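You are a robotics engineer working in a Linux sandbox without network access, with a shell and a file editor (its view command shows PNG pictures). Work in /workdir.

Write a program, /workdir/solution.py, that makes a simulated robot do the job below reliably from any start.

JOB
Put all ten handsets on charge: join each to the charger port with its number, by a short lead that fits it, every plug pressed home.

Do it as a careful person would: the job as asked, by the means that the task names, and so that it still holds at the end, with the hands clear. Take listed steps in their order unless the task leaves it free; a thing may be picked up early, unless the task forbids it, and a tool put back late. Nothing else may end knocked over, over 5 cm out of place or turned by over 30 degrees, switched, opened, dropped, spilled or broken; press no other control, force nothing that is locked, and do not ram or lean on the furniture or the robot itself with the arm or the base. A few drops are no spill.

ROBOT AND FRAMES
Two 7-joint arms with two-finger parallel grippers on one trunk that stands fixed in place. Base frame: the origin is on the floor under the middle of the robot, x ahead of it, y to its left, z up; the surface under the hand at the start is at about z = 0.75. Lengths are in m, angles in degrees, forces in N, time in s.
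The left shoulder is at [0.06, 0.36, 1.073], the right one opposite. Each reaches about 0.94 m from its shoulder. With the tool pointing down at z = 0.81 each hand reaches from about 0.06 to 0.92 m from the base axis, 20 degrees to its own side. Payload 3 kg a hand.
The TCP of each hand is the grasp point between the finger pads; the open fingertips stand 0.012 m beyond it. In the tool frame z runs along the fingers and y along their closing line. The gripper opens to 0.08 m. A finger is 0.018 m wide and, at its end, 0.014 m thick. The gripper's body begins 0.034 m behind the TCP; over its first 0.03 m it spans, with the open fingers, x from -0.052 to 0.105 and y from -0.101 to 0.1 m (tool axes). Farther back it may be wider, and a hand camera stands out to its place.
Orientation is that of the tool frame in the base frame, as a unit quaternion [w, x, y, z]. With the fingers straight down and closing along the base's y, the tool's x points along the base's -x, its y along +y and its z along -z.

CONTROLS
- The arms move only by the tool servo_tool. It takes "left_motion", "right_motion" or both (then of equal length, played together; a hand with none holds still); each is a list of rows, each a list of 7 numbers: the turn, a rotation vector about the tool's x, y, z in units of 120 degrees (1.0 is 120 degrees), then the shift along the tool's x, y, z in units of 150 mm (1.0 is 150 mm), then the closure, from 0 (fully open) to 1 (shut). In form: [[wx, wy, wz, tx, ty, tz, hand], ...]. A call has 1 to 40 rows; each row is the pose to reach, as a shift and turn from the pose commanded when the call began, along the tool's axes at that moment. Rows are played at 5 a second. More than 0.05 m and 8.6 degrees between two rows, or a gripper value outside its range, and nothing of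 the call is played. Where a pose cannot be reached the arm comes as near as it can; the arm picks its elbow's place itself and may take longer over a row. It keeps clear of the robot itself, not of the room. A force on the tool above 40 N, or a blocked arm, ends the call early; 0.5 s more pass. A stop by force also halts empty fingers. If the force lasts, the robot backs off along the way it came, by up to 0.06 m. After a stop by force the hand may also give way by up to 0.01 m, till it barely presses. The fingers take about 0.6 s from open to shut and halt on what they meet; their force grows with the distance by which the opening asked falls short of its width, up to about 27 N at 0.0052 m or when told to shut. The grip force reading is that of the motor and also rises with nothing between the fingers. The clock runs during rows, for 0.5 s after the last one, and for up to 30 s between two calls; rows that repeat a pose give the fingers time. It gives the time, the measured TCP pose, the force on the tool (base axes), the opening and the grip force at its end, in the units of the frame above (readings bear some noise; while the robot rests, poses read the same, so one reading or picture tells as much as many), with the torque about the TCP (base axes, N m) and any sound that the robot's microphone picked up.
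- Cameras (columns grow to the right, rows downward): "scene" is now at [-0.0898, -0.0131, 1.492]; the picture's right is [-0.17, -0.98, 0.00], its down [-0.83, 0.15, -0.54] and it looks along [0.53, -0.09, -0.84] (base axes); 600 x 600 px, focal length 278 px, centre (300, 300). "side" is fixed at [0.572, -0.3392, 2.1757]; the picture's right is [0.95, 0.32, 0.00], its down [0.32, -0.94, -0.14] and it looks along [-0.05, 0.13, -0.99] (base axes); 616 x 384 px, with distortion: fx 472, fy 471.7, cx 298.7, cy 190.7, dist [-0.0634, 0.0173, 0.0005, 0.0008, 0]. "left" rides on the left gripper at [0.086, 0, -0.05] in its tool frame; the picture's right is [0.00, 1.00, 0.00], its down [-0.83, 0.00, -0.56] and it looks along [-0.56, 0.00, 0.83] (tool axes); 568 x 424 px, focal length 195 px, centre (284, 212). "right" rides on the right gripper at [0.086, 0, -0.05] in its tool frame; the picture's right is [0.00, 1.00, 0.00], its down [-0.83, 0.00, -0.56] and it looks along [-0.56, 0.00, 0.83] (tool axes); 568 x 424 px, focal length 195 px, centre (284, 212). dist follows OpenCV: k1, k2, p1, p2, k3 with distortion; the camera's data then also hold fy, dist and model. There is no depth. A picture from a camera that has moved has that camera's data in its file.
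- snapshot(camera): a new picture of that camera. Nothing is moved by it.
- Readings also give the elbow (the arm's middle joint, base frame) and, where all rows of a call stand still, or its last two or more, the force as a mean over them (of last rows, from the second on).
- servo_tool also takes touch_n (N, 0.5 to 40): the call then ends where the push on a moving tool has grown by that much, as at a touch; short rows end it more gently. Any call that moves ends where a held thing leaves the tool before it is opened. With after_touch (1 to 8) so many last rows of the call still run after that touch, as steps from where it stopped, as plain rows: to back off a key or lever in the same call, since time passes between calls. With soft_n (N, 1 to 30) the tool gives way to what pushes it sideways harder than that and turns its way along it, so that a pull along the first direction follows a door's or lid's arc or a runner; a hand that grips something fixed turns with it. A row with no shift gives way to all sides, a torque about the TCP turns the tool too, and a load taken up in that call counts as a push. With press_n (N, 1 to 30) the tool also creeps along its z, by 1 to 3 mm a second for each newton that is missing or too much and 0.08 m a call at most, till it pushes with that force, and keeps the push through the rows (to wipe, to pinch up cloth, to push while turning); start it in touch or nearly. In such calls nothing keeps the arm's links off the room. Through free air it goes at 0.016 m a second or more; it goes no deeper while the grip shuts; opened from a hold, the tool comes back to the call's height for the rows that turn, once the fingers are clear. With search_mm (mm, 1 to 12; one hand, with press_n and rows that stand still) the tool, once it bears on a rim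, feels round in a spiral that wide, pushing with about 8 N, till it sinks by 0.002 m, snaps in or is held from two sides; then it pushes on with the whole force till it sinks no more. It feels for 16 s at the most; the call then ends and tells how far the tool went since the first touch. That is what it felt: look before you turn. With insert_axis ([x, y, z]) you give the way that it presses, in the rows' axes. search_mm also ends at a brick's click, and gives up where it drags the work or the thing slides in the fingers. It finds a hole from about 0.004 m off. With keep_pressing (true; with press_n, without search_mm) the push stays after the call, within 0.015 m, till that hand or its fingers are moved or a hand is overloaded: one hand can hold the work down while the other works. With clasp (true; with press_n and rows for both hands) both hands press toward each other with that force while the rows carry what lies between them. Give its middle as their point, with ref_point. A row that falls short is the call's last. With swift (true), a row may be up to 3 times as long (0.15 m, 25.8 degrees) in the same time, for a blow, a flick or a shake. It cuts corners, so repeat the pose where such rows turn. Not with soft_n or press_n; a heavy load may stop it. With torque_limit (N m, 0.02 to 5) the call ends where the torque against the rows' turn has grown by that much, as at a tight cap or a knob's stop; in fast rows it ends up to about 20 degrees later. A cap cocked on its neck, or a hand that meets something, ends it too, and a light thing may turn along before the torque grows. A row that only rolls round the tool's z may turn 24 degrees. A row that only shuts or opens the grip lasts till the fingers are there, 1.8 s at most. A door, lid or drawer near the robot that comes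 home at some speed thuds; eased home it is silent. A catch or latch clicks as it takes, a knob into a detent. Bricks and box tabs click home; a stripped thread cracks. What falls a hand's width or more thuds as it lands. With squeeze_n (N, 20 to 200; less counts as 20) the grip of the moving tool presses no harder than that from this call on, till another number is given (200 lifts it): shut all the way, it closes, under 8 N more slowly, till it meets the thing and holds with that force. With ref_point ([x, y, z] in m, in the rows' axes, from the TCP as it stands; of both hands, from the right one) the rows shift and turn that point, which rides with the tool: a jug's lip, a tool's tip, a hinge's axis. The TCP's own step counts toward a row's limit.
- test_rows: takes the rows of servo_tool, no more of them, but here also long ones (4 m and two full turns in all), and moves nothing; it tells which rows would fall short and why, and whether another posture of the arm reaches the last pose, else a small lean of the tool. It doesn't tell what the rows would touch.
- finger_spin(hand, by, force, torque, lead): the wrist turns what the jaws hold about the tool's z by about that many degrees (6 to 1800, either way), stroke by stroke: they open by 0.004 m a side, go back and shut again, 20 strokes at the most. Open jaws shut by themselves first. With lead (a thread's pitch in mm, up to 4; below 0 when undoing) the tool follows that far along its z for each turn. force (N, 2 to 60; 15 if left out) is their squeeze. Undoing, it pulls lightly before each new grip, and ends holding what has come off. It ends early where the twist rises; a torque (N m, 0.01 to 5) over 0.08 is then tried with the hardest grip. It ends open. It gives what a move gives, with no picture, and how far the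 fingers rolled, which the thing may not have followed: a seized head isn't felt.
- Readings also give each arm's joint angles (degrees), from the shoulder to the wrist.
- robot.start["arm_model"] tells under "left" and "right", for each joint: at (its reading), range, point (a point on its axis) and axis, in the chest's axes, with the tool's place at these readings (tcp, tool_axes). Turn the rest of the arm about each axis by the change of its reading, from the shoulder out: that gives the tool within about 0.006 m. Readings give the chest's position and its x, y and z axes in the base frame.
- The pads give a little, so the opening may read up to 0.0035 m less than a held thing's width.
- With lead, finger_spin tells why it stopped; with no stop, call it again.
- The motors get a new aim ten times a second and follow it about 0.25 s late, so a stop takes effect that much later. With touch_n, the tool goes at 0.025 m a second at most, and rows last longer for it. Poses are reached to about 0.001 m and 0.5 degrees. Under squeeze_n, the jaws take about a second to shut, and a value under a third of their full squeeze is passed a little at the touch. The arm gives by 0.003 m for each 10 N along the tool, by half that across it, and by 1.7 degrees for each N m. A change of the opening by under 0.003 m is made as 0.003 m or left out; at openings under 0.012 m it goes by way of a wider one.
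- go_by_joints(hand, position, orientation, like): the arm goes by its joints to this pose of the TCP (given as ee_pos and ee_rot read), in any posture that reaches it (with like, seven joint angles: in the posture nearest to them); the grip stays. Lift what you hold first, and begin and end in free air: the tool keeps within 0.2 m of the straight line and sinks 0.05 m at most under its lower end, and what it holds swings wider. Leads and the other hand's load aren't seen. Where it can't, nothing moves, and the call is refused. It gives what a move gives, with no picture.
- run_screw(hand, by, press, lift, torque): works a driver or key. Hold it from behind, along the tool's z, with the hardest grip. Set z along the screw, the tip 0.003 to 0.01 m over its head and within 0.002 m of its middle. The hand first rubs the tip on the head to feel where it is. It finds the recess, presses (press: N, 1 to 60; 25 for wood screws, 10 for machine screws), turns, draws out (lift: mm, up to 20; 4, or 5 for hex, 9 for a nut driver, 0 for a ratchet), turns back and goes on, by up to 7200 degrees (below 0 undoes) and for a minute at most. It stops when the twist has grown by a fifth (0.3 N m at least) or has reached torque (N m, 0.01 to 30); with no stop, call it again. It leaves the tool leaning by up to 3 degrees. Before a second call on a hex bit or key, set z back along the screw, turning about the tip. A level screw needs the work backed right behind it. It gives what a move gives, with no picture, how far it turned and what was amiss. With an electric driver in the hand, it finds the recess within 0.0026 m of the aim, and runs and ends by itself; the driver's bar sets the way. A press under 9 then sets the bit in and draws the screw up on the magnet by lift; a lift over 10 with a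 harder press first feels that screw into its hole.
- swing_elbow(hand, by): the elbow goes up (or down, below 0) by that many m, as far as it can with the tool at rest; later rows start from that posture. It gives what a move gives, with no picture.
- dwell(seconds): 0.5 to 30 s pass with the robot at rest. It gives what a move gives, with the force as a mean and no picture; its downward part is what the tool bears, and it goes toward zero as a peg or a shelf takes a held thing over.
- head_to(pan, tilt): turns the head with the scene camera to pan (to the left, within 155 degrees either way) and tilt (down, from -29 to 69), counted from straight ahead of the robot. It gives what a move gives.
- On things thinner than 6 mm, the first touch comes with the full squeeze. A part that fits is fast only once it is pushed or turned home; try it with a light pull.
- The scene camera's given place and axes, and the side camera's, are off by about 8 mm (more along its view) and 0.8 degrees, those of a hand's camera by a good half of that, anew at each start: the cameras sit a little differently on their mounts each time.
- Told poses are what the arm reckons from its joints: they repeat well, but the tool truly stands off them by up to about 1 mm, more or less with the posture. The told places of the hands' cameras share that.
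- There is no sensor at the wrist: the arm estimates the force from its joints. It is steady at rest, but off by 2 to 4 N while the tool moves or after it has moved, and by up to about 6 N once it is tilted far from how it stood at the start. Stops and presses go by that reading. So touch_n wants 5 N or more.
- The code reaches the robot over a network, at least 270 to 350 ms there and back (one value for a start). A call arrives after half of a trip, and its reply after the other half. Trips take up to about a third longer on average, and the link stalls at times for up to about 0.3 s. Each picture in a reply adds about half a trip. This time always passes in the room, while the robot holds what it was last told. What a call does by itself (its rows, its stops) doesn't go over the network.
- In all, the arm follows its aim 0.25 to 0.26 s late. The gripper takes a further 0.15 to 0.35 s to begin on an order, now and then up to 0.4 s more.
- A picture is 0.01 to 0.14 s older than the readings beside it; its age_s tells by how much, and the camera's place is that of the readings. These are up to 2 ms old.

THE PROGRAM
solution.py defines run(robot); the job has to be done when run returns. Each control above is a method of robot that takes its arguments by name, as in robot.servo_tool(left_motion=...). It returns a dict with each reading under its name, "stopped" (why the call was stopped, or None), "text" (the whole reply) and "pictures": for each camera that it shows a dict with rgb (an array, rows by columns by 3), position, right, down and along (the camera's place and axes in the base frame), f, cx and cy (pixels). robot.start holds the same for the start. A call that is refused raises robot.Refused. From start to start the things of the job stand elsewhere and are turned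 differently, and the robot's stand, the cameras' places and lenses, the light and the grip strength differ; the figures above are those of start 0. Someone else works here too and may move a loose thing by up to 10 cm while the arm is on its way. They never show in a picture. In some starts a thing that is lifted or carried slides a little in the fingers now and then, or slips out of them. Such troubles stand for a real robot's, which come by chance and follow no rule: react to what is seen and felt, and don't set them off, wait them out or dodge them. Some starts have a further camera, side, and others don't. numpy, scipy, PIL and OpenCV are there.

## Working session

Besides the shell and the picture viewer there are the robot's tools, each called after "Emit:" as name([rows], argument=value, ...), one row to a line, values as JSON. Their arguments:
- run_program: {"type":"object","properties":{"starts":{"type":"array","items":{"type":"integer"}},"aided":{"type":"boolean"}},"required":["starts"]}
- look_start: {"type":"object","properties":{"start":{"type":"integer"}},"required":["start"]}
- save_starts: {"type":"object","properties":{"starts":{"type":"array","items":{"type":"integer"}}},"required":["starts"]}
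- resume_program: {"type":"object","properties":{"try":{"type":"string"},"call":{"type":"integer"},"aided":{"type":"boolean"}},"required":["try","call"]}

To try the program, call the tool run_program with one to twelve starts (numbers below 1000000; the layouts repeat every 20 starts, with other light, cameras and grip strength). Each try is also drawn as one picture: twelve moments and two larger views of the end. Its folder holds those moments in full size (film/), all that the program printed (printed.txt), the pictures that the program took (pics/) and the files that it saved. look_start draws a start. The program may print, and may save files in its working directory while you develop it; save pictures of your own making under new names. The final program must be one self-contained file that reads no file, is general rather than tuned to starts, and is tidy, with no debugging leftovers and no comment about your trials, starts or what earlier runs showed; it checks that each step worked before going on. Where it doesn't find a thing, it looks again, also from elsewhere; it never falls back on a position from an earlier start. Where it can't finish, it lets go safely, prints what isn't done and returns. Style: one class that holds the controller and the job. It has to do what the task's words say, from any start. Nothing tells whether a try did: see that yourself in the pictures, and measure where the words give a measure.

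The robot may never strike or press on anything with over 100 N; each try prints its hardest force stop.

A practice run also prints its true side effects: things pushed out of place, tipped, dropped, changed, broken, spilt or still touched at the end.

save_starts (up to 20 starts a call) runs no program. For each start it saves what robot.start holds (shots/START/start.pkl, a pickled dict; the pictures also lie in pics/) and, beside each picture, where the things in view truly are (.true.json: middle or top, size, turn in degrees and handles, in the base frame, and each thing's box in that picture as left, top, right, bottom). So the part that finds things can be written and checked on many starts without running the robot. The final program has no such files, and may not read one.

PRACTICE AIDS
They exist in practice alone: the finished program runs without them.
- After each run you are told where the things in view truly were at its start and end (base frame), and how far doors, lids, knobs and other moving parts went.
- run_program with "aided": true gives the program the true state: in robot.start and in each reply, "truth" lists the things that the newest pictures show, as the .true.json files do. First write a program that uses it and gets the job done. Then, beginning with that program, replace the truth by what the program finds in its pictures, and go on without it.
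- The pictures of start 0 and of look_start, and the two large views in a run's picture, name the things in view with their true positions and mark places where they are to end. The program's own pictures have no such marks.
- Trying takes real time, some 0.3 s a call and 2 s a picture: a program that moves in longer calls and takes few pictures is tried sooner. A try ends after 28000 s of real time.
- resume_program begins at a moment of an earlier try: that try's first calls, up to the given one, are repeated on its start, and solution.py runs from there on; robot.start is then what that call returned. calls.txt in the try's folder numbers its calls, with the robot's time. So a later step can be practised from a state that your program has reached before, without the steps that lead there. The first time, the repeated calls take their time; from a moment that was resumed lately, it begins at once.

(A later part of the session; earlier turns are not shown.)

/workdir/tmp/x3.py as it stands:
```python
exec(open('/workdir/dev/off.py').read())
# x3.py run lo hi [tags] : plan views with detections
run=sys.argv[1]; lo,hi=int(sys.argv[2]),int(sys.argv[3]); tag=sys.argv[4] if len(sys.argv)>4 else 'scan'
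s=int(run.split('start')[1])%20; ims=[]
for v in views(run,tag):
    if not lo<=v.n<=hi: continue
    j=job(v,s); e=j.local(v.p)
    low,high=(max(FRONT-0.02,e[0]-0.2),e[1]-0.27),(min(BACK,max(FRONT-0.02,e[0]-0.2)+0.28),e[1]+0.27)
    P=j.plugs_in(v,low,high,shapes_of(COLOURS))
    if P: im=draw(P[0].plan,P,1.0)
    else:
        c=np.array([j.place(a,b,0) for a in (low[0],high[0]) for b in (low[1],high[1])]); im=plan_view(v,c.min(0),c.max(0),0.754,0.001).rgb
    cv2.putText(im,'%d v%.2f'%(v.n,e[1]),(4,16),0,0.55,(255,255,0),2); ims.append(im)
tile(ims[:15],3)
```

```bash
cd /workdir; sed -n 1,330p src/e_job.py
```

```text
    # ------------------------------------------------------------ finding and taking plugs

    def plugs_in(self, view, low, high, shapes, least=0.6):
        """The plugs that a view shows on the bench between two corners (u, v)."""
        corners = np.array([self.place(u, v, 0) for u in (low[0], high[0]) for v in (low[1], high[1])])
        plan = plan_view(view, corners.min(0), corners.max(0), TABLE + 0.004, 0.001)
        points = self.local(plan.points.reshape(-1, 3))
        bench = (points[:, 0] > FRONT) & (points[:, 0] < BACK - 0.006) & (points[:, 1] > RIGHT + 0.006) & (points[:, 1] < LEFT)
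        bench &= ~hidden(self.local(view.p), points, np.vstack([STATION, STANDING_PLUGS]))
        plan.seen &= bench.reshape(plan.seen.shape)
        if plan.seen.mean() < 0.05:
            return []
        mark_leads(plan)
        plugs = [plug for plug in find_plugs(plan, shapes, min(least, 0.5)) if plug.score > least + 0.09 * plug.on_edge]
        for plug in plugs:
            points = covered(plug)
            u, v, _ = self.local(points).T
            plug.covered = points[(u < 0.01) | (abs(v - CORD) > 0.008)]
        return plugs

    def scan(self, zone, search=0):
        """Look at a zone of the bench; each further search looks from somewhere else, and takes poorer matches."""
        hand, (u, v, z), lean, low, high = ZONES[zone]
        eye = self.place(u + (0, 0.02, -0.02)[search], v + (0, -0.06, 0.06)[search], z)
        self.opening[hand] = PINCH
        self.travel(hand, self.within_reach(hand, camera_pose(eye, 180, lean)))
        self.loose[zone] = self.plugs_in(self.look(hand), low, high, shapes_of(COLOURS), 0.6 - 0.07 * search)
        self.changed.discard(zone)
        return self.loose[zone]

    def others(self, plug):
        """The known plugs of other leads than this one's."""
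        return [other for plugs in self.loose.values() for other in plugs if not one_lead(plug, other)]

    def disturb(self, points):
        """Note that leads near these points may have been moved."""
        spots = self.local(points)[:, :2]
        self.changed |= {zone for zone, (*_, low, high) in ZONES.items()
                         if ((spots > np.array(low) - 0.02) & (spots < np.array(high) + 0.02)).all(1).any()}

    def forget(self, plug):
        """Note that a plug's lead is taken from where it lay."""
        ends = [plug] + [end for plugs in self.loose.values() for end in plugs if one_lead(plug, end)]
        self.loose = {zone: [p for p in plugs if all(np.linalg.norm(p.middle - end.middle) > 0.01 for end in ends)]
                      for zone, plugs in self.loose.items()}
        self.disturb(course(plug))

    def look_closely(self, hand, plug, grip):
        """Bring the hand over a grip and find its plug anew from there, if that shows from there."""
        self.tried.append((plug, grip.pose))
        self.opening[hand] = PINCH
        self.travel(hand, raised(grip.pose, 0.075))
        self.tried[-1] = plug, None
        view, spot = self.look(hand), self.local(plug.middle)[:2]
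        plugs = self.plugs_in(view, spot - 0.16, spot + 0.16, shapes_of([plug.colour]), min(0.5, plug.score - 0.1))
        plugs = [p for p in plugs if np.linalg.norm(p.middle - plug.middle) < 0.015]
        ends = plug.middle + np.outer([-0.03, 0.025], heading(plug.yaw))
        if not plugs and sample(view.clear, project(view, ends)).all():
            raise Setback('the plug is not where it was seen')
        return plugs[0] if plugs and plugs[0].score > 0.6 else plug

    def standing_plugs(self):
        """Boxes round the plugs that are in their ports and sockets."""
        boxes = [[[-0.01, slot.v - 0.006, 0], [0.01, slot.v + 0.006, 0.82]] for slot in self.slots if slot.ends_in]
        boxes += [[[0.068, slot.v - 0.006, 0], [0.086, slot.v + 0.006, slot.socket[2] + 0.033]]
                  for slot in self.slots if slot.ends_in == 2]
        return np.reshape(boxes, (-1, 2, 3))

    def strain(self, hand, pose):
        """0 for a pose that the arm takes with ease, more near a joint's end, a wall or the station, infinite
        where it can't take it."""
        found = posture(self.arms[hand], pose)
        if found is None or gap(self.local(found.wrist[None]), WALLS) < 0.075:
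            return np.inf
        q, limits = found.angles, self.arms[hand].limits
        spare = np.minimum(q - limits[:, 0], limits[:, 1] - q) - [0, 0, 0, 5, 0, 0, 0]
        spare = min(spare.min(), q[3] - 22, 300 * self.elbow_room(found.elbow))
        room = gap(self.local(found.forearm), np.vstack([STATION, self.standing_plugs()])) - FOREARM_RADIUS
        return np.inf if spare < 3 or room < 0 else max(0, 12 - spare) / 10 + max(0, 0.02 - room) / 0.012

    def crowding(self, pose, opening=PINCH):
        """0 where a hand has room, more near the station or a finished lead, infinite where it would strike."""
        p, R = pose
        body, fingers = (self.local(p + points @ R.T) for points in (HAND_POINTS, finger_points(opening)))
        fixed = np.vstack([STATION, WALLS])
        room = gap(body, fixed)
        if body[:, 2].min() < TABLE + 0.01 or room < 0.005 or gap(fingers, fixed) < 0.003:
            return np.inf
        if gap(body, self.standing_plugs()) < 0.003:
            return np.inf
        loops = [[[-0.012, slot.v - 0.03, 0], [0.09, slot.v + 0.03, 0.98]] for slot in self.slots if slot.ends_in == 2]
        return max(0, 0.018 - room) / 0.006 + max(0, 0.025 - gap(body, np.reshape(loops, (-1, 2, 3)))) / 0.02

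    def trouble(self, hand, pose, top, opening=PINCH):
        """How awkward it is to bring a hand straight down to pose from the height top; infinite where it can't."""
        cost = self.crowding(pose, opening)
        return cost + (cost < np.inf and max(self.strain(hand, at_height(pose, z)) for z in (pose[0][2], 0.87, top)))

    def misses(self, plug):
        return sum(np.linalg.norm(plug.middle - other.middle) < 0.015 for other, _ in self.tried)

    def misgiving(self, plug, grip):
        """The cost of what lies under the fingers, and of having tried this grip before."""
        p, R = grip.pose
        return clutter(plug.plan, grip) + 3 * sum(np.linalg.norm(p - pose[0]) < 0.008 and angle_between(R, pose[1]) < 7
                                                  for _, pose in self.tried if pose)

    def plan_pick(self, hand, plug, top):
        """The cost of the grip that a plug can be passed on from (the front of its body, camera ahead), and that grip."""
        options = []
        for skew in (0, -12, 12, -24, 24):
            grip = pinch_at(plug.face + heading(plug.yaw + skew) * GRIP_AHEAD, plug.yaw, PLUGS[plug.kind][1] / 2, skew=skew)
            options.append((abs(skew) / 12 + self.misgiving(plug, grip) + self.trouble(hand, grip.pose, top), grip))
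        return min(options, key=lambda option: option[0])

    def plan_pinch(self, hands, plug, toward=0, length=0.22, near=None):
        """The cheapest of all grips on a plug or on this length of its cable, to lay it down pointing toward the
        left (1) or right (-1): (cost, hand, grip). Only upright fingers hold a cable."""
        skews = [0, -20, 20, -40, 40]
        options = [((skew / 28) ** 2 + abs(lean) / 25 + lift / 0.002,
                    pinch_at(plug.middle, plug.yaw, PLUGS[plug.kind][1] / 2, side, skew, lean, lift))
                   for side, skew, lean, lift in grid([0, 180], skews + [-52, 52, -62, 62], [0, -12, 10, 18, -28], [0, 0.003])
                   if not lift or abs(lean) < 15 and plug.kind != 'white']
        options += [(4 + len(self.tried) + 0.05 * i + (skew / 28) ** 2 + abs(lean) / 5,
                     pinch_at(np.r_[plug.cable[i, :2], 0], plug.cable[i, 2] + 180, 0.0035, side, skew, lean))
                    for i in range(3, min(len(plug.cable) - 2, int(length / CABLE_STEP)), 2)
                    for side, skew, lean in grid([0, 180], skews + [-55, 55, -69, 69], [0, -10, 10])]
        if near:
            options = [(cost + angle_between(near.pose[1], grip.pose[1]) / 45, grip) for cost, grip in options]
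        best = np.inf, None, None
        for cost, grip in sorted(options, key=lambda option: option[0]):
            if cost >= best[0]:
                break
            cost += self.misgiving(plug, grip)
            for hand in hands:
                # Each wrist lays a lead down best with its camera toward its own side.
                total = cost + 1.5 * (SIDE[hand] * toward * heading(grip.side)[0] < 0)
                total += 0.3 * (SIDE[hand] * self.local(grip.pose[0])[1] < 0)
                if total < best[0]:
                    total += self.trouble(hand, grip.pose, CARRY, grip.opening)
                    best = min(best, (total, hand, grip), key=lambda option: option[0])
        return best

    def pinch(self, hand, plug, grip):
        """Lower the hand to a grip on the bench, and shut it."""
        pose = grip.pose
        self.tried[-1] = plug, pose
        self.opening[hand] = grip.opening
        way = route(self.arms[hand], self.pose(hand), [], raised(pose, 0.075))
        if len(way) > 4:        # a long turn down here would sweep through the finished leads
            self.travel(hand, way[-1])
            way = []
        self.move({hand: way + [(*raised(pose, 0.02), 0.025)]})
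        self.move({hand: [(*raised(pose, 0.003), 0.004), (*pose, 0.002)]}, touch_n=14)
        if np.linalg.norm(self.pose(hand)[0] - pose[0]) > 0.004:
            raise Setback('the fingers did not get down to the bench')
        if self.grip(hand, 0) < 0.0004:
            raise Setback('the fingers shut on nothing')

    def grasp(self, plug, toward, length=0.22):
        """Take hold of a plug or its cable in any way; gives the hand and its grip."""
        cost, hand, grip = self.plan_pinch(HANDS, plug, toward, length)
        if grip:
            seen = self.look_closely(hand, plug, grip)
            new_cost, _, new_grip = self.plan_pinch([hand], seen, toward, length, grip)
            if new_cost < cost + 3 or np.linalg.norm(seen.middle - plug.middle) > 0.004:
                plug, grip = seen, new_grip
        if grip is None:
            raise Setback('the lead cannot be reached as it lies')
        self.pinch(hand, plug, grip)
        return hand, grip

    def pick(self, hand, plug, top):
        """Take a plug by the front of its body, ready to be passed on; False where a close look shows no room."""
        kind = plug.kind
        plug = self.look_closely(hand, plug, self.plan_pick(hand, plug, top)[1])
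        cost, grip = self.plan_pick(hand, plug, top)
        if cost > 8:
            return False
        self.pinch(hand, plug, grip)
        (p, R), width = self.pose(hand), self.width(hand)
        height = PLUGS[kind][2 if by_edges(kind, width) else 1]
        face = np.array([R[:, 0] @ (plug.face - p), 0, p[2] - TABLE - height / 2])
        self.held[hand] = Thing(kind=kind, face=face, along=X, width=width)
        askew = kind == 'wide' and PLUGS[kind][2] + 0.0005 < width < PLUGS[kind][1] - 0.002
        if askew or not holds(kind, width):
            raise Setback('the plug does not lie squarely in the fingers')
        return True

    def check_hold(self, hand):
        if abs(self.width(hand) - self.held[hand].width) > 0.0015:
            raise Setback('the plug has slipped')

    # ------------------------------------------------------------ carrying leads

    def drawing_way(self, hand):
        """The rising way that draws a lead out from under another, as far as the arm can follow it: beside the
        station outward and forward, before it toward the middle."""
        p, R = self.pose(hand)
        u, v, z = self.local(p)
        lane = np.sign(v) * np.clip(abs(v), 0.31, 0.38)
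        beside = u > 0.03 or u > -0.06 and abs(v) > 0.22
        corners = np.array([(u, v), (u, lane), (min(u, -0.04), lane)] if beside else [(u, v), (STRIP, 0.8 * v), (STRIP, -v)])
        gone = np.r_[0, np.cumsum(np.linalg.norm(np.diff(corners, axis=0), axis=1))]
        poses = [(self.place(*(np.interp(s, gone, column) for column in corners.T), z + 0.035 + 0.9 * s), R)
                 for s in np.arange(0.03, 0.28, 0.03)]
        return list(takewhile(lambda pose: self.strain(hand, pose) < 0.8, poses))

    def tangled(self, plug):
        """Whether another lead may lie across this one. Lifted on the spot, it would take that one along."""
        return len(plug.covered) or any(other.colour == plug.colour and contact(plug, other) for other in self.others(plug))

    def carry_to_front(self, hand, pose, tangled=False):
        """Lift a lead and bring it round the station to a pose in front."""
        arm = self.arms[hand]
        way = [(*raised(self.pose(hand), 0.035), 0.015), *(self.drawing_way(hand) if tangled else [])]
        u, v, _ = self.local(way[-1][0])
        start, via = at_height(way[-1], CARRY), []
        if u > -0.06:
            aside = max(np.sign(v) * max(abs(v), 0.29), RIGHT + 0.14)
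            start, via = (self.place(min(u, BACK - 0.14), aside, CARRY), start[1]), [self.place(STRIP, aside, CARRY)]
        way.append((*at_height(way[-1], max(way[-1][0][2], 0.99)), 0.035))

        def arched(near):       # the arm folds up too tightly unless it passes high before its own shoulder
            arch = min(0.41 - np.linalg.norm((near[0] - arm.points[0])[:2]), np.linalg.norm(near[0] - pose[0]))
            return raised(near, np.clip(arch, 0, 0.08))

        way.append((*arched(start), 0.04))
        turned_first = start[0], tool(tilt_and_yaw(arm, pose)[3])
        turn, rest = np.diff([tilt_and_yaw(arm, near)[3] for near in (start, turned_first, pose)])
        if SIDE[hand] * start[0][1] > 0.25 and abs(turn) > 60 and abs(rest) < 1:
            self.move({hand: way})      # a long turn before the shoulder would swing the elbow out to the wall
            way, start = [], turned_first
            self.swing_to(hand, arched(start))
        self.move({hand: way + [(*arched(near), 0.04) for near in route(arm, start, via, pose, 0.035)]})
        self.raise_elbow(hand)

    def plan_laying(self, hand, grip, spots, lying, rise, picker=None):
        """Where a hand begins and ends laying a lead down: at the cheapest of the spots (cost, point, heading) that
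        is clear of the points lying there and that the picker can get at, from so far over and beside it."""
        options = [(cost + max(0, 0.06 - distances(point[None], lying)[0]) / 0.01 + abs(lean - grip.lean) / 30,
                    point, yaw, lean) for cost, point, yaw in spots for lean in sorted({0, grip.lean})]
        best = np.inf, None, None
        for cost, point, yaw, lean in sorted(options, key=lambda option: option[0]):
            if cost >= best[0]:
                break
            end = raised(pinch_pose(point, yaw + grip.side, lean), 0.002 + grip.lift + 0.00035 * abs(lean - grip.lean))
            start = min(((end[0] + rise, tool(yaw + grip.side + turn, lean)) for turn in (0, -25, 25)),
                        key=lambda pose: self.strain(hand, pose))
            cost += self.trouble(hand, end, 0.8) + self.strain(hand, start)
            cost += min(3, self.strain(hand, (end[0] + rise / 2, end[1])))
            if picker:
                cost += min(8, self.trouble(picker, pinch_pose(point + heading(yaw) * 0.02, yaw, 0), CARRY))
            best = min(best, (cost, start, end), key=lambda option: option[0])
        if best[1] is None:
            raise Setback('there is no place to lay the lead')
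        return best[1:]

    def lay_down(self, hand, end):
        self.move({hand: route(self.arms[hand], self.pose(hand), [], raised(end, 0.02), 0.03)})
        with suppress(Setback):     # the lead may meet the bench early
            self.move({hand: [(*end, 0.005)]}, touch_n=14)
        self.grip(hand, self.width(hand) + 0.013)

    def plan_drag(self, hand, pose, plug, lying):
        """The shift that draws a lead along the bench to where there is room at its plug, keeping it clear of the
        points lying there, of the station and of the bench's edge."""
        def cost(shift):
            swept = np.vstack([course(plug)[::2] + shift * share for share in (0.4, 0.7, 1, 1)])
            u, v, z = self.local(swept).T
            return (max(0, gap(self.local(plug.middle[None] + shift), ROOMY)) / 0.02 + np.linalg.norm(shift) / 0.15
                    + min(3, (distances(swept, lying) < 0.015).sum() / 8) + 8 * (gap(np.c_[u, v, z], STATION) < 0.004)
                    + max(0, FRONT + 0.03 - u.min(), v.max() - LEFT) / 0.008)

        def trouble(shift):
            poses = [(pose[0] + shift * share, pose[1]) for share in (0.25, 0.5, 0.75, 1)]
            return max(self.crowding(p, 0.016) for p in poses) / 2 + 2 * max(self.strain(hand, p) for p in poses[1::2])

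        shifts = grid(np.arange(-0.2, 0.16, 0.025), np.arange(-0.2, 0.21, 0.025), [0])
        _, best = cheapest([(cost(shift), shift) for shift in shifts if 0.045 < np.linalg.norm(shift) < 0.22], trouble)
        if best is None:
            raise Setback('there is no room to draw the lead out')
        return best[0]

    def fetch(self, plug, picker):
        """Bring a lead to the front of the station and lay it along the charger, the wide plug toward the picker's
        side. A lead that is held by its cable, or by a plug's corners, is just drawn some way along the bench."""
        wide = plug.kind == 'wide'
        toward = SIDE[picker] if wide else -np.sign(self.local(plug.middle)[1])
        hand, grip = self.grasp(plug, toward)
        lying, tangled = np.vstack([np.zeros((0, 3)), *map(course, self.others(plug))]), self.tangled(plug)
        self.forget(plug)
        if not 0.0045 < self.width(hand) < 0.019:
            p, R = raised(self.pose(hand), 0.02)
            shift = self.plan_drag(hand, (p, R), plug, lying)
            self.move({hand: [(p, R, 0.01), (p + shift, R, 0.025), (p + shift - Z * 0.012, R)]}, strict=False)
            self.grip(hand, self.width(hand) + 0.014)
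            point = plug.middle + shift
            self.disturb(course(plug) + shift)
        else:
            spots = [(abs(turn) / 50 + abs(v - toward * (0.05 if wide else 0.15)) / 0.3,
                      self.place(-0.125, v, 0), self.yaw + toward * (95 + turn))
                     for v, turn in grid(np.arange(-0.17, 0.3, 0.025), [0, 20, -25]) if v - toward * 0.3 < LEFT]
            rise = self.place(0.025, -toward * 0.2, CARRY - 0.045 - TABLE) - self.origin
            start, end = self.plan_laying(hand, grip, spots, lying, rise, wide and picker)
            self.carry_to_front(hand, start, tangled)
            self.lay_down(hand, end)
            far_end = end[0] - heading(self.yaw + 90) * toward * 0.25
            point = self.place(STRIP, 0.1, 0) if wide else far_end
            self.disturb(np.array([end[0], far_end]))
        spot = self.local(point)[:2]
        self.scan(min(ZONES, key=lambda zone: np.linalg.norm(spot - np.mean(ZONES[zone][3:], 0))))

    def take_lead(self, hand, colour):
        """End with the wide plug of a lead of this colour in the hand; gives whether that lay tangled.
        On edge, the two plugs of a lead look much alike, so such a plug is first laid down anew."""
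        for fetches in range(8):
            plug = self.choose_plug(colour)
            ready = plug.kind == 'wide' and (fetches > 1 or not plug.on_edge)
            if ready and self.plan_pick(hand, plug, CARRY)[0] < 3 + 0.5 * fetches and self.pick(hand, plug, CARRY):
                tangled = self.tangled(plug)
                self.forget(plug)
                return tangled
            self.fetch(plug, hand)
        raise Setback('no lead could be laid ready')

    def rank(self, plug):
        """Leads are taken from the front to the back: sooner where they lie in the way of the work or on top of a
        black lead, which is wanted early, and later where they lie under another or were tried in vain."""
```

```bash
cd /workdir; sed -n 331,700p src/e_job.py; cat src/z_run.py
```

```text
        ends = [end for plugs in self.loose.values() for end in plugs if one_lead(plug, end)]
        u, v, _ = self.local(np.vstack([course(end) for end in (plug, *ends)])).T
        before, beside = ((u < -0.02) & (v > -0.11) & (v < 0.17)).any(), u[1] < -0.02 and v[1] > 0
        on_black = any(other.colour == 'black' and (distances(other.covered, course(plug)) < 0.005).any()
                       for other in self.others(plug))
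        unready = plug.kind != 'wide' or plug.on_edge
        small_ones = sum(other.kind != 'wide' for other, _ in self.tried)
        return (u[1] - max(0.7 * before, 0.15 * beside, 0.3 * on_black) + 0.5 * (len(plug.covered) > 0)
                + (0.25 if before else 0.8) * unready + 0.3 * max(0, self.misses(plug) - 1)
                + 0.9 * small_ones * (plug.kind != 'wide') + 3 * max(0, 0.65 - plug.score))

    def choose_plug(self, colour):
        """A plug of this colour that a hand can get at, from a fresh look."""
        for search in range(3):
            for _ in range(len(ZONES) + 1):
                seen = [(self.rank(plug), zone, plug) for zone, plugs in self.loose.items() for plug in plugs
                        if plug.colour == colour]
                seen += [(0.3 if zone in self.loose and zone != 'front' else -1, zone, None)
                         for zone in ZONES if zone in self.changed]
                for _, zone, plug in sorted(seen, key=lambda entry: entry[0]):
                    if zone in self.changed:
                        self.scan(zone, search)
                        break
                    if self.plan_pinch(HANDS, plug)[0] < 15 + 5 * search:
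                        return plug
                else:
                    break
            self.loose, self.changed = {}, set(ZONES)
        raise Setback(f'no loose {colour} lead was found')

    # ------------------------------------------------------------ plugging in

    def plan_meeting(self, giver, options):
        """The giver's pose for the cheapest of the options (cost, place, heading and downward slope of its plug)."""
        held, taker, best = self.held[giver], OTHER[giver], (np.inf, None)
        for cost, point, yaw, slope in sorted(options, key=lambda option: option[0]):
            if cost >= best[0]:
                break
            R = tool(yaw, slope)
            pose = point - R @ held.face, R
            approach = taking_way(pose, held)
            for hand, near in ((taker, approach[-1][:2]), (taker, approach[0]), (giver, pose)):
                cost += self.crowding(near) + 3 * self.strain(hand, near) if cost < best[0] else 0
            best = min(best, (cost, pose), key=lambda option: option[0])
        if best[1] is None:
            raise Setback('the hands have no room to meet')
        return best[1]

    def hand_over(self, giver):
        """Pass the plug to the other hand, whose fingers then lie along it."""
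        taker, held = OTHER[giver], self.held[giver]
        self.check_hold(giver)
        waiting, *approach, last = taking_way(self.pose(giver), held)
        self.opening[taker] = PINCH
        self.swing_to(taker, self.within_reach(taker, at_height(waiting, max(waiting[0][2], HIGH))))
        self.move({taker: [waiting, *approach]})
        self.move({taker: [last]}, touch_n=10)
        self.check_hold(giver)
        width = self.grip(taker, 0)
        if not holds(held.kind, width) or held.kind == 'wide' and by_edges('wide', width):
            raise Setback('the plug was not taken over')
        (p, R), (q, S) = self.pose(giver), self.pose(taker)
        self.held[taker] = Thing(kind=held.kind, face=S.T @ (p + R @ held.face - q) * [1, 0, 1],
                                 along=unit(S.T @ R[:, 0] * [1, 0, 1]), width=width)
        self.held[giver], self.tried = None, []
        self.grip(giver, PINCH)
        away = p + R @ [0.025, 0, -0.06], R
        self.move({giver: [(p + R @ [0.015, 0, -0.01], R, 0.015), away, raised(away, 0.08)]}, strict=False)
        self.check_hold(taker)
        self.park(giver)

    def press(self, hand, poses, **how):
        """Press the held plug straight down through these poses; gives how far a search let it sink, and whether
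        that came to an end by itself."""
        reply = self.call('servo_tool', **{hand + '_motion': [self.row(hand, *pose) for pose in poses]},
                          insert_axis=(-self.pose(hand)[1][2]).tolist(), **how)
        if not reply['stopped']:        # the hand's aim still lies below it, by as much as the arm gave
            self.move({hand: [raised(self.pose(hand), 0.0004 * self.state[hand + '_force'][2])]})
        went = re.search(r'first touch.*\[.*,(.*)\]', reply['text'])
        return -float(went.group(1)) if went else 0.0, bool(reply['stopped'])

    def press_home(self, hand, hole, yaw):
        """Feel the held plug into the hole under it and press it till it snaps. One that jams on the way has slipped
        round between the pads: where the hole was felt tells how far, and it is rocked about that lean. A search
        that runs out may have crept in unnoticed. Where no hole is felt, the next attempt allows for another slip."""
        held, snaps = self.held[hand], self.snaps
        tip, guesses = PLUGS[held.kind][3], list(SLIPS)
        for attempt in range(len(SLIPS)):
            slip = guesses.pop(0)
            self.check_hold(hand)
            seated = upright(held, hole, self.yaw + yaw, slip)
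            self.move({hand: [(*raised(seated, tip + 0.008), 0.006)]})
            sunk, noticed = self.press(hand, [self.pose(hand)] * 10, press_n=10 if attempt else 20, search_mm=5)
            p, R = self.pose(hand) if noticed else at_height(seated, self.pose(hand)[0][2])
            off = seated[0] - p
            if self.snaps == snaps and sunk > 0.0015 and off[2] < 0.007 and abs(off @ R[:, 1]) < 0.0045:
                felt = np.clip(np.degrees(off @ heading(self.yaw + yaw) / TIP_LEVER), -14, 14)
                leans = np.r_[0, felt / 2, felt + 6 * np.sin(np.linspace(0, 2 * np.pi, 13))]
                self.move({hand: [(p, R, 0.003)]})
                self.press(hand, [turned((p, R), hole, R[:, 1], -lean) for lean in leans], press_n=22)
                if abs(felt) > 4:
                    guesses.insert(0, slip + felt)
            if self.snaps > snaps:
                return
            self.move({hand: [(*at_height(self.pose(hand), seated[0][2] + tip + 0.012), 0.005)]})
        raise Setback('the plug did not go home')

    def let_go(self, hand, back):
        """Open the fingers round a seated plug, draw them back from its cable by so much, and lift them away."""
        self.held[hand] = None
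        self.grip(hand, 0.026)
        p, R = self.pose(hand)
        p = p - R[:, 0] * back
        clear = min([(p - R[:, 2] * 0.14, R), (p + Z * 0.14, R)], key=lambda pose: self.strain(hand, pose) > 0.6)
        self.move({hand: [(p - R[:, 2] * 0.003, R, 0.01), (p - R[:, 2] * 0.04, R, 0.012), (*clear, 0.03)]}, strict=False)

    def trailing_way(self, hand, slot, held, u=-0.09):
        """The poses by which a hand trails its lead along the bench, from u, and brings the wide plug over a port."""
        way = [min((upright(held, self.place(du, slot.v + dv, z), self.yaw + 180, slip) for slip in (0, -10, -20)),
                   key=lambda pose: self.strain(hand, pose))
               for du, dv, z in ((u, 0.16, 1.03), (u / 2 - 0.02, 0.085, 0.925), (-0.04, 0.01, 0.82))]
        return way + [upright(held, slot.port + Z * 0.02, self.yaw + 180)]

    def taker(self, slot):
        """The hand that brings a wide plug to this slot's port: the left one, unless that is a strain on it."""
        def effort(hand):
            way = [min(3, self.strain(hand, pose)) for pose in self.trailing_way(hand, slot, wide_hold())]
            return 2 * self.strain(hand, upright(wide_hold(), slot.port, self.yaw + 180)) + np.mean(way)

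        return min(HANDS, key=lambda hand: effort(hand) + 0.3 * (hand == 'right'))

    def seat_wide(self, hand, slot, u=-0.09):
        """Trail the held lead along the bench, from u, and press its wide plug into the port."""
        start, *trail, over = self.trailing_way(hand, slot, self.held[hand], u)
        self.move({hand: route(self.arms[hand], self.pose(hand), [], start, 0.03)})
        self.raise_elbow(hand)
        self.move({hand: [(*pose, 0.025) for pose in trail] + [(*over, 0.015)]})
        self.press_home(hand, slot.port, 180)
        slot.ends_in, slot.grip = 1, self.held[hand].width
        self.let_go(hand, 0)

    def plug_in_wide(self, slot):
        giver = OTHER[self.taker(slot)]
        tangled, side = self.take_lead(giver, slot.colour), SIDE[giver]
        options = [(abs(u + 0.1) / 0.03 + abs(y) / 0.05, self.place(u, 0, CARRY - 0.03) * [1, 0, 1] + Y * side * y,
                    side * 90, 45) for u, y in grid([-0.125, -0.1, -0.075], [0.06, 0.03, 0, -0.03])]
        self.carry_to_front(giver, self.plan_meeting(giver, options), tangled)
        self.hand_over(giver)
        self.seat_wide(OTHER[giver], slot)

    def lay_anew(self, slot, u):
        """Pull the wide plug out again and put it back, so that the lead's free end comes to lie elsewhere.
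        It takes a deep grip, or the pull draws the plug out of the fingers. These come from the front: from above
        they would fold the cable down into the grip."""
        hand, held = self.taker(slot), wide_hold(0.005)
        p, R = upright(held, slot.port, self.yaw + 180)
        before = p - heading(self.yaw) * (u / -2) + Z * 0.003
        self.opening[hand] = 0.024
        self.travel(hand, self.within_reach(hand, (before + Z * 0.12, R)))
        self.move({hand: [(before, R, 0.02)]}, strict=False)
        self.move({hand: [(p, R, 0.005)]}, touch_n=14)
        held.width = self.grip(hand, 0)
        if not PLUGS['wide'][2] - 0.0016 < held.width < slot.grip + 0.0004:
            slot.ends_in = int(held.width > 0.0004)
            self.let_go(hand, 0)
            raise Setback('the wide plug was not caught cleanly')
        slot.ends_in, self.held[hand], self.tried = 0, held, []
        start, middle, *_ = self.trailing_way(hand, slot, held, u)
        self.move({hand: [(p + Z * 0.03, R, 0.004), (*middle, 0.012), (*raised(start, 0.06), 0.03)]})
        self.seat_wide(hand, slot, u)

    def lay_out(self, slot, plug):
        """Move the free end of a lead in its port to a clear spot where it can be picked up."""
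        marked = plug.plan.points[::3, ::3][plug.plan.marks[::3, ::3, 2] > 0.7]
        lying = marked[distances(marked, course(plug)) > 0.012]
        spots = [(abs(u + 0.115) / 0.05 + abs(v - 0.12) / 0.08 + abs(yaw - 105) / 50, self.place(u, slot.v + v, 0), self.yaw + yaw)
                 for u, v, yaw in grid([-0.15, -0.125, -0.1, -0.075], [0.04, 0.08, 0.12, 0.16], [85, 105, 130])
                 if np.hypot(u, v) < 0.185]
        hand, grip = self.grasp(plug, 1, 0.04)
        start, end = self.plan_laying(hand, grip, spots, lying, Z * 0.05, 'left')
        lifted = raised(self.pose(hand), 0.05)
        self.move({hand: [(*lifted, 0.015)] + route(self.arms[hand], lifted, [], start, 0.025)})
        self.lay_down(hand, end)

    def find_free_end(self, slot):
        """The small plug of the lead in this slot's port, or None. Other leads may lie about there."""
        def doubt(plug):
            known = any(np.linalg.norm(plug.middle - p.middle) < 0.006 for plugs in self.loose.values() for p in plugs)
            loose = any((distances(course(plug), course(p)) < 0.004).sum() > 10 for p in seen if p.kind == 'wide')
            inward = (plug.face - slot.port) @ heading(plug.yaw) < 0
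            return distances(slot.port[None], course(plug))[0] + 0.1 * inward + 0.15 * known + 0.3 * loose

        shapes = [(slot.colour, False, slot.colour), (slot.colour, True, slot.colour), ('wide', False, slot.colour)]
        for u, v in ((-0.12, 0.1), (-0.12, -0.03), (-0.1, 0.2)):
            self.opening['left'] = PINCH
            self.travel('left', self.within_reach('left', camera_pose(self.place(u, slot.v + v, 1.03), 180, -20)))
            seen = self.plugs_in(self.look('left'), (FRONT, slot.v - 0.25), (0.05, slot.v + 0.3), shapes)
            ends = [p for p in seen if p.kind != 'wide' and np.linalg.norm(p.face - slot.port) < 0.29 and doubt(p) < 0.25]
            if ends:
                return min(ends, key=lambda plug: doubt(plug) - 0.3 * plug.score)
        return None

    def take_free_end(self, slot):
        for u in (None, None, -0.115, None, -0.065, None):
            plug = self.find_free_end(slot)
            if plug and self.plan_pick('left', plug, 0.9)[0] + 3 * self.misses(plug) < 6 and self.pick('left', plug, 0.9):
                return
            if plug and u is None and self.plan_pinch(HANDS, plug, 1, 0.04)[0] < 18:
                self.lay_out(slot, plug)
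            else:
                self.lay_anew(slot, u or -0.09)
        raise Setback('the free end does not come to lie within reach')

    def meetings_near(self, slot):
        """Where a lead that is held by its port may change hands, with slack and its cable in line."""
        options = []
        for u, v, z, yaw, slope in grid([-0.12, -0.09, -0.06], [0.07, 0.1], [0.88, 0.91, 0.94], [90, 105, 120, 135], [45, 60]):
            span = np.linalg.norm([u, v, z - PORT_Z - 0.032] - tool(yaw, slope)[:, 0] * 0.032)
            askew = abs(np.degrees(np.arctan2(v, u)) - yaw)
            if span < 0.185:
                options.append((span / 0.03 + askew / 40 + slope / 30, self.place(u, slot.v + v, z), self.yaw + yaw, slope))
        return options

    def plug_in_small(self, slot):
        self.take_free_end(slot)
        start = raised(self.pose('left'), 0.04)
        meeting = self.plan_meeting('left', self.meetings_near(slot))
        self.move({'left': [(*start, 0.015)] + route(self.arms['left'], start, [], meeting, 0.03)})
        self.hand_over('left')
        arm, held = self.arms['right'], self.held['right']
        yaw = 180
        if slot.colour == 'white' and by_edges('white', held.width):    # the cable's twist rolls it, widening the grip
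            yaw = 270 - np.interp(held.width, [0.0119, 0.0126], [0, 24])
        over = upright(held, self.place(-0.02, slot.v + 0.03, 0.945), self.yaw + max(yaw, 240))
        end = upright(held, np.r_[slot.socket[:2], 0.935], self.yaw + yaw)
        self.move({'right': route(arm, self.pose('right'), [], over, 0.03) + route(arm, over, [], end, 0.03)})
        self.press_home('right', slot.socket, yaw)
        slot.ends_in = 2
        self.let_go('right', 0.016)

    # ------------------------------------------------------------ the job

    def set_down(self, hand, slot):
        """Lay what the hand holds on the bench in front of the charger. A plug that points along the fingers is let
        go aslant, with the cable hanging from the lower side: it could catch on a finger otherwise."""
        arm, held, side = self.arms[hand], self.held[hand], SIDE[hand]
        passed_on = held and held.along[2] > 0.5
        toward = 1 if slot.ends_in else -side if passed_on else side
        point = self.place(-0.125, slot.v + 0.12, 0) if slot.ends_in else self.place(STRIP, 0, 0) * X + Y * toward * 0.05
        ends = ([(point + Z * 0.82, tool(side * yaw, lean)) for lean in (45, 30, 15) for yaw in (90, 65)] if passed_on
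                else [raised(pinch_pose(point, side * yaw, 0), 0.004) for yaw in (100, 130)])
        end = min(ends, key=lambda pose: self.strain(hand, pose))
        top = raised(end, 0.05) if slot.ends_in else at_height((end[0] - Y * toward * 0.18, end[1]), CARRY - 0.02)
        if passed_on or slot.ends_in:
            start = raised(self.pose(hand), 0.03)
            u, v, z = self.local(start[0])
            via = [self.place(-0.07, v + 0.04, max(z, 0.9))] if u > -0.04 else []
            self.move({hand: [(*start, 0.01)] + route(arm, start, via, top, 0.025)}, strict=False)
        else:
            self.carry_to_front(hand, top)
        self.lay_down(hand, end)
        self.grip(hand, OPEN if passed_on else PINCH)

    def recover(self, slot):
        """After a setback: put down what is held, and take both hands out of the way."""
        for hand in sorted(HANDS, key=lambda hand: self.held[hand] is not None):
            with suppress(Setback):
                if self.opening[hand] == 0 and self.width(hand) > 0.001 and self.pose(hand)[0][2] > TABLE + 0.03:
                    if self.held[hand] or not self.held[OTHER[hand]]:
                        self.set_down(hand, slot)
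            self.held[hand] = None
            with suppress(Setback):
                self.grip(hand, max(self.opening[hand], 0.026))
                p, R = self.pose(hand)
                if p[2] < 1.3:
                    self.move({hand: [(p - R[:, 2] * 0.09, R, 0.02)]}, strict=False)
            with suppress(Setback):
                self.park(hand)
        self.changed = set(ZONES)

    def order(self):
        """From the right, but each handset after the lower ones near it: its plug would be in the hand's way."""
        waiting, order = self.slots[::-1], []
        while waiting:
            order.append(next(slot for slot in waiting if not any(
                abs(other.number - slot.number) <= 2 and other.socket[2] < slot.socket[2] - 0.01 for other in waiting)))
            waiting = [slot for slot in waiting if slot is not order[-1]]
        return order

    def connect(self, slot):
        for _ in range(6):
            try:
                if slot.ends_in == 0:
                    self.plug_in_wide(slot)
                if slot.ends_in == 1:
                    self.plug_in_small(slot)
                return
            except Setback as setback:
                print(f'handset {slot.number}: {setback}')
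                self.recover(slot)

    def work(self):
        for _ in range(3):
            try:
                self.survey()
                break
            except Setback as setback:
                print(f'survey: {setback}')
        for _ in range(2):
            for slot in self.order():
                if slot.ends_in < 2:
                    self.connect(slot)
        for hand in HANDS:
            with suppress(Setback):
                self.park(hand)
        done = [slot.number for slot in self.slots if slot.ends_in == 2]
        missing = [number for number in range(1, COUNT + 1) if number not in done]
        print(f'Not on charge: handsets {missing}.' if missing else 'All handsets are on charge.')


def run(robot):
    ChargingJob(robot).work()
```

```bash
cd /workdir; cat tmp/z5.py; cat dev/off.py | head -80; cat dev/ed.py; grep -n "posture(" dev/*.py tmp/z5.py tmp/x3.py tmp/y1.py | head; cat dev/lg.sh
```

```text
exec(open('/workdir/tmp/z1.py').read().split("if __name__")[0])
D=pickle.load(open('/workdir/tmp/first_scans.pkl','rb'))
ims=[]
for run in sys.argv[1:]:
    o,yaw,Z_,N=D[run]
    j,V=firsts(run); j.origin,j.yaw=o,yaw
    j.loose={z:list(P) for z,P in Z_.items()}; j.changed=set()
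    lo,hi=j.place(FRONT-0.03,RIGHT,0),j.place(BACK,LEFT,0)
    im=None
    for z in ('right back','left back','right front','left front','front'):
        v=V.get(z)
        if v is None: continue
        p=plan_view(v,lo,hi,0.754,0.001)
        if im is None: im=np.zeros_like(p.rgb)
        L=j.local(p.points); a,b=ZONES[z][3:]
        m=p.seen&(L[...,0]>(a[0] if 'back' in z else -1))&(L[...,0]<(b[0] if 'back' in z else min(b[0],0.05)))&(L[...,1]>a[1])&(L[...,1]<b[1])
        if z=='front': m&=abs(L[...,1])<0.15
        im[m]=p.rgb[m]
    px=lambda q:tuple(int(x) for x in ((q[:2]-lo[:2])/0.001)[::-1])
    out=[]
    for k,col in enumerate('bwbwbwbwww'):
        colour={'b':'black','w':'white'}[col]
        seen=sorted([(j.rank(p),p) for P in j.loose.values() for p in P if p.colour==colour],key=lambda e:e[0])
        t=time.time()
        for r,p in seen:
            c,h,g=j.plan_pinch(HANDS,p)
            if c<15: break
        else:
            out.append('%d none'%(k+1)); continue
        t1=time.time()-t
        txt='%d%s%s%s'%(k+1,'' if p.kind=='wide' else 's','T' if j.tangled(p) else '','C' if g.half<0.004 else '')
        lying=np.vstack([np.zeros((0,3)),*map(course,j.others(p))])
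        t=time.time()
        if g.half<0.004:
            try:
                sh=j.plan_drag(h,raised(g.pose,0.02),p,lying); cv2.arrowedLine(im,px(g.pose[0]),px(g.pose[0]+sh),(255,0,255),1)
            except Setback as e: txt+='!'
        out.append('%s %.1f(%.1fs,%.1fs)'%(txt,c,t1,time.time()-t))
        for q in p.covered: cv2.circle(im,px(q),4,(0,255,0),1)
        cv2.putText(im,txt,px(p.middle+[0.0,0.012,0]),0,0.5,(255,0,0),2)
        j.forget(p); j.changed=set()
    print(run,' | '.join(out)); cv2.putText(im,run,(440,20),0,0.5,(255,255,0),1); ims.append(im)
tile(ims,2)
import pickle,glob,json,time,sys,os,copy,traceback
exec(''.join(open(f).read() for f in sorted(glob.glob('/workdir/src/[a-y]_*.py')))+open('/workdir/dev/dbg.py').read())
np.set_printoptions(precision=4,suppress=True,linewidth=170)
def rundir(d):
    d=str(d); g=glob.glob(f'/workdir/runs/{d}') or sorted(glob.glob(f'/workdir/runs/{d.zfill(3)}_*')); return g[0]
def draw(plan,plugs,z=1.0):
    im=plan.rgb.copy(); im[~plan.seen]//=2; im=cv2.resize(im,None,fx=z,fy=z,interpolation=cv2.INTER_CUBIC)
    for p in plugs:
        L,w,t,tip=PLUGS[p.kind][:4]; h=(t if p.on_edge else w)/2+0.002
        o=np.array([[0,h],[tip+0.002,0],[0,-h],[-L,-h],[-L,h]])
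        q=((placed(np.array([[*p.face[:2],p.yaw]]),o)[0]-plan.low)/plan.step+0.5)[:,::-1]*z-0.5
        col=(255,0,0) if p.kind=='wide' else (0,0,255)
        cv2.polylines(im,[np.round(q*8).astype(np.int32)],True,col,1,cv2.LINE_AA,3)
        for c in p.cable: cv2.circle(im,tuple(int(v) for v in (c[:2]-plan.low)[::-1]/plan.step*z),1,(0,200,0),-1)
        cv2.putText(im,'%d%s'%(p.score*100,'e' if p.on_edge else ''),tuple(int(v) for v in q[3]+[6,0]),0,0.4,col,1)
    return im
def pics(d):
    """call number -> picture file"""
    d=rundir(d); G=sorted(glob.glob(d+'/pics/*.png'),key=lambda g:int(os.path.basename(g).split('_')[0]))
    N=[int(l.split()[0][1:]) for l in open(d+'/log.txt') if l.startswith('#') and ' snaps ' in l]
    return dict(zip(N,G[len(G)-len(N):]))
def views(d,tag=None,hand=None,n=None):
    out=[]; P=pics(d); d=rundir(d)
    for f in sorted(glob.glob(d+'/v*.pkl')):
        k=int(f[-8:-4])
        if n is not None and k not in np.atleast_1d(n): continue
        v=Thing(**pickle.load(open(f,'rb'))); v.n=k; v.run=d
        if (tag and v.tag not in tag.split()) or (hand and v.hand!=hand): continue
        v.file=P[k]; v.rgb=cv2.imread(v.file)[...,::-1].copy(); c=np.zeros(v.rgb.shape[:2],np.uint8); c[2:v.clear+2,2:-2]=1; v.clear=c
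        out.append(v)
    return out
def job(v=None,start=0):
    j=ChargingJob(Thing(start=pickle.load(open(f'/workdir/shots/{start}/start.pkl','rb'))))
    if v is not None: j.origin,j.yaw=v.origin,v.yaw
    return j
def tile(ims,cols,out='/workdir/tmp/m.png',z=1):
    h=max(i.shape[0] for i in ims);w=max(i.shape[1] for i in ims); W=np.zeros((h*-(-len(ims)//cols),w*cols,3),np.uint8)
    for k,i in enumerate(ims): W[k//cols*h:k//cols*h+i.shape[0],k%cols*w:k%cols*w+i.shape[1]]=i
    cv2.imwrite(out,cv2.resize(W[...,::-1],None,fx=z,fy=z,interpolation=cv2.INTER_AREA if z<1 else cv2.INTER_CUBIC))
def show(d,ns,cols=3,z=1,out='/workdir/tmp/m.png'):
    P=pics(d); ims=[]
    for n in (ns if not isinstance(ns,tuple) else [k for k in P if ns[0]<=k<=ns[1]]):
        im=cv2.imread(P[n])[...,::-1].copy()
        if im.shape[0]==600: im=cv2.resize(im[130:400,110:472],(568,424),interpolation=cv2.INTER_CUBIC)
        cv2.putText(im,'%d %s'%(n,P[n].split('_')[-1][:-4]),(4,16),0,0.55,(255,255,0),2); ims.append(im)
    tile(ims,cols,out,z)
def sub(f,a,b):
    f='/workdir/src/'+{'a':'a_head','b':'b_vision','c':'c_kin','d':'d_ctl','e':'e_job','z':'z_run'}[f]+'.py'
    s=open(f).read(); assert s.count(a)==1,(s.count(a),f,a); open(f,'w').write(s.replace(a,b))
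def put(f,name,new):
    """replace the def called name (method or function) by new text"""
    import re
    f='/workdir/src/'+{'a':'a_head','b':'b_vision','c':'c_kin','d':'d_ctl','e':'e_job','z':'z_run'}[f]+'.py'
    s=open(f).read(); m=re.search(r'^( *)def %s\('%name,s,re.M); assert m,name
    ind=m.group(1); n=re.search(r'^ {0,%d}\S'%len(ind),s[m.end():].split('\n',1)[1],re.M)
    start=m.start(); base=m.end()+s[m.end():].index('\n')+1
    end=base+n.start() if n else len(s)
    gap=('\n' if ind else '\n\n') if n else ''
    open(f,'w').write(s[:start]+(new.strip('\n')+'\n'+gap if new.strip() else '')+s[end:])
dev/calls.py:17:            f=posture(j.arms['left'],away); f0=posture(j.arms['left'],(P,R))
dev/s1.py:23:            j.call('go_by_joints', hand=h, position=park[h][0].tolist(), orientation=[q[3], q[0], q[1], q[2]], like=posture(j.arms[h], h, park[h])[0].tolist())
#!/bin/bash
# short log: dev/lg.sh rundir  (events only)
python3 - "$@" <<'P'
import sys,re
n=0;w=int(sys.argv[2]) if len(sys.argv)>2 else 130;out=[]
for l in open(f'/workdir/runs/{sys.argv[1]}/log.txt'):
    l=l0=l.rstrip()
    if l.startswith('#'):
        n=int(l.split()[0][1:])
        if 'press=' in l:
            m=re.search(r'p=\[[^,]*, [^,]*, ([^\]]*)\]',l); d=re.search(r' : (\[.*?\])',l); out[-1]+=' [%s%.1f%s%s]'%('' if 'searc' in l else 'R',float(m.group(1))*1000,' %.0f,%.0f,%.0f'%tuple(1000*v for v in eval(d.group(1))) if d and 'snap' not in l else '','+' if 'snap' in l else '')
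        elif 'STOP' in l or 'heard' in l: out.append('   #%d %s'%(n,re.sub(r' q=\[[^\]]*\]','',l.split('|',1)[-1])[:w]))
        continue
    l=re.sub(r'(\d\.\d\d\d)\d',r'\1',l); l=re.sub(r'[\[\]<>]|(?<=\D)0(?=\.)','',l[3:]).join([l[:3],'']) if 0 else l; l=(lambda x:x)(l.replace(' [None None]','').replace(' 1.090]','').replace(' 0.900]',''))
    if re.match(r'>+ (plug_in_wide|fetch|pick|lay_anew|lay_out|set_down|restage|drag)|!',l):
        l=re.sub(r'^>+ ','',l).replace('plug_in_','').replace('SETBACK in ','')
        out.append('%d %s'%(n,l[:w]))
    elif re.match(r'<+ (pick|hand_over)',l): out[-1]+=' w'+(re.findall(r' w ([\d.]+)',l0)+['...--'])[0][3:]
print('\n'.join(out))
P
```

```bash
cd /workdir; ls runs | tail -20
```

```text
022_start4
023_start4
024_start4
025_start4
026_start10
026_start13
026_start6
026_start7
027_start11
027_start13
027_start17
027_start6
028_start17
029_start1
029_start12
029_start19
029_start3
029_start4
029_start9
030_start1
```

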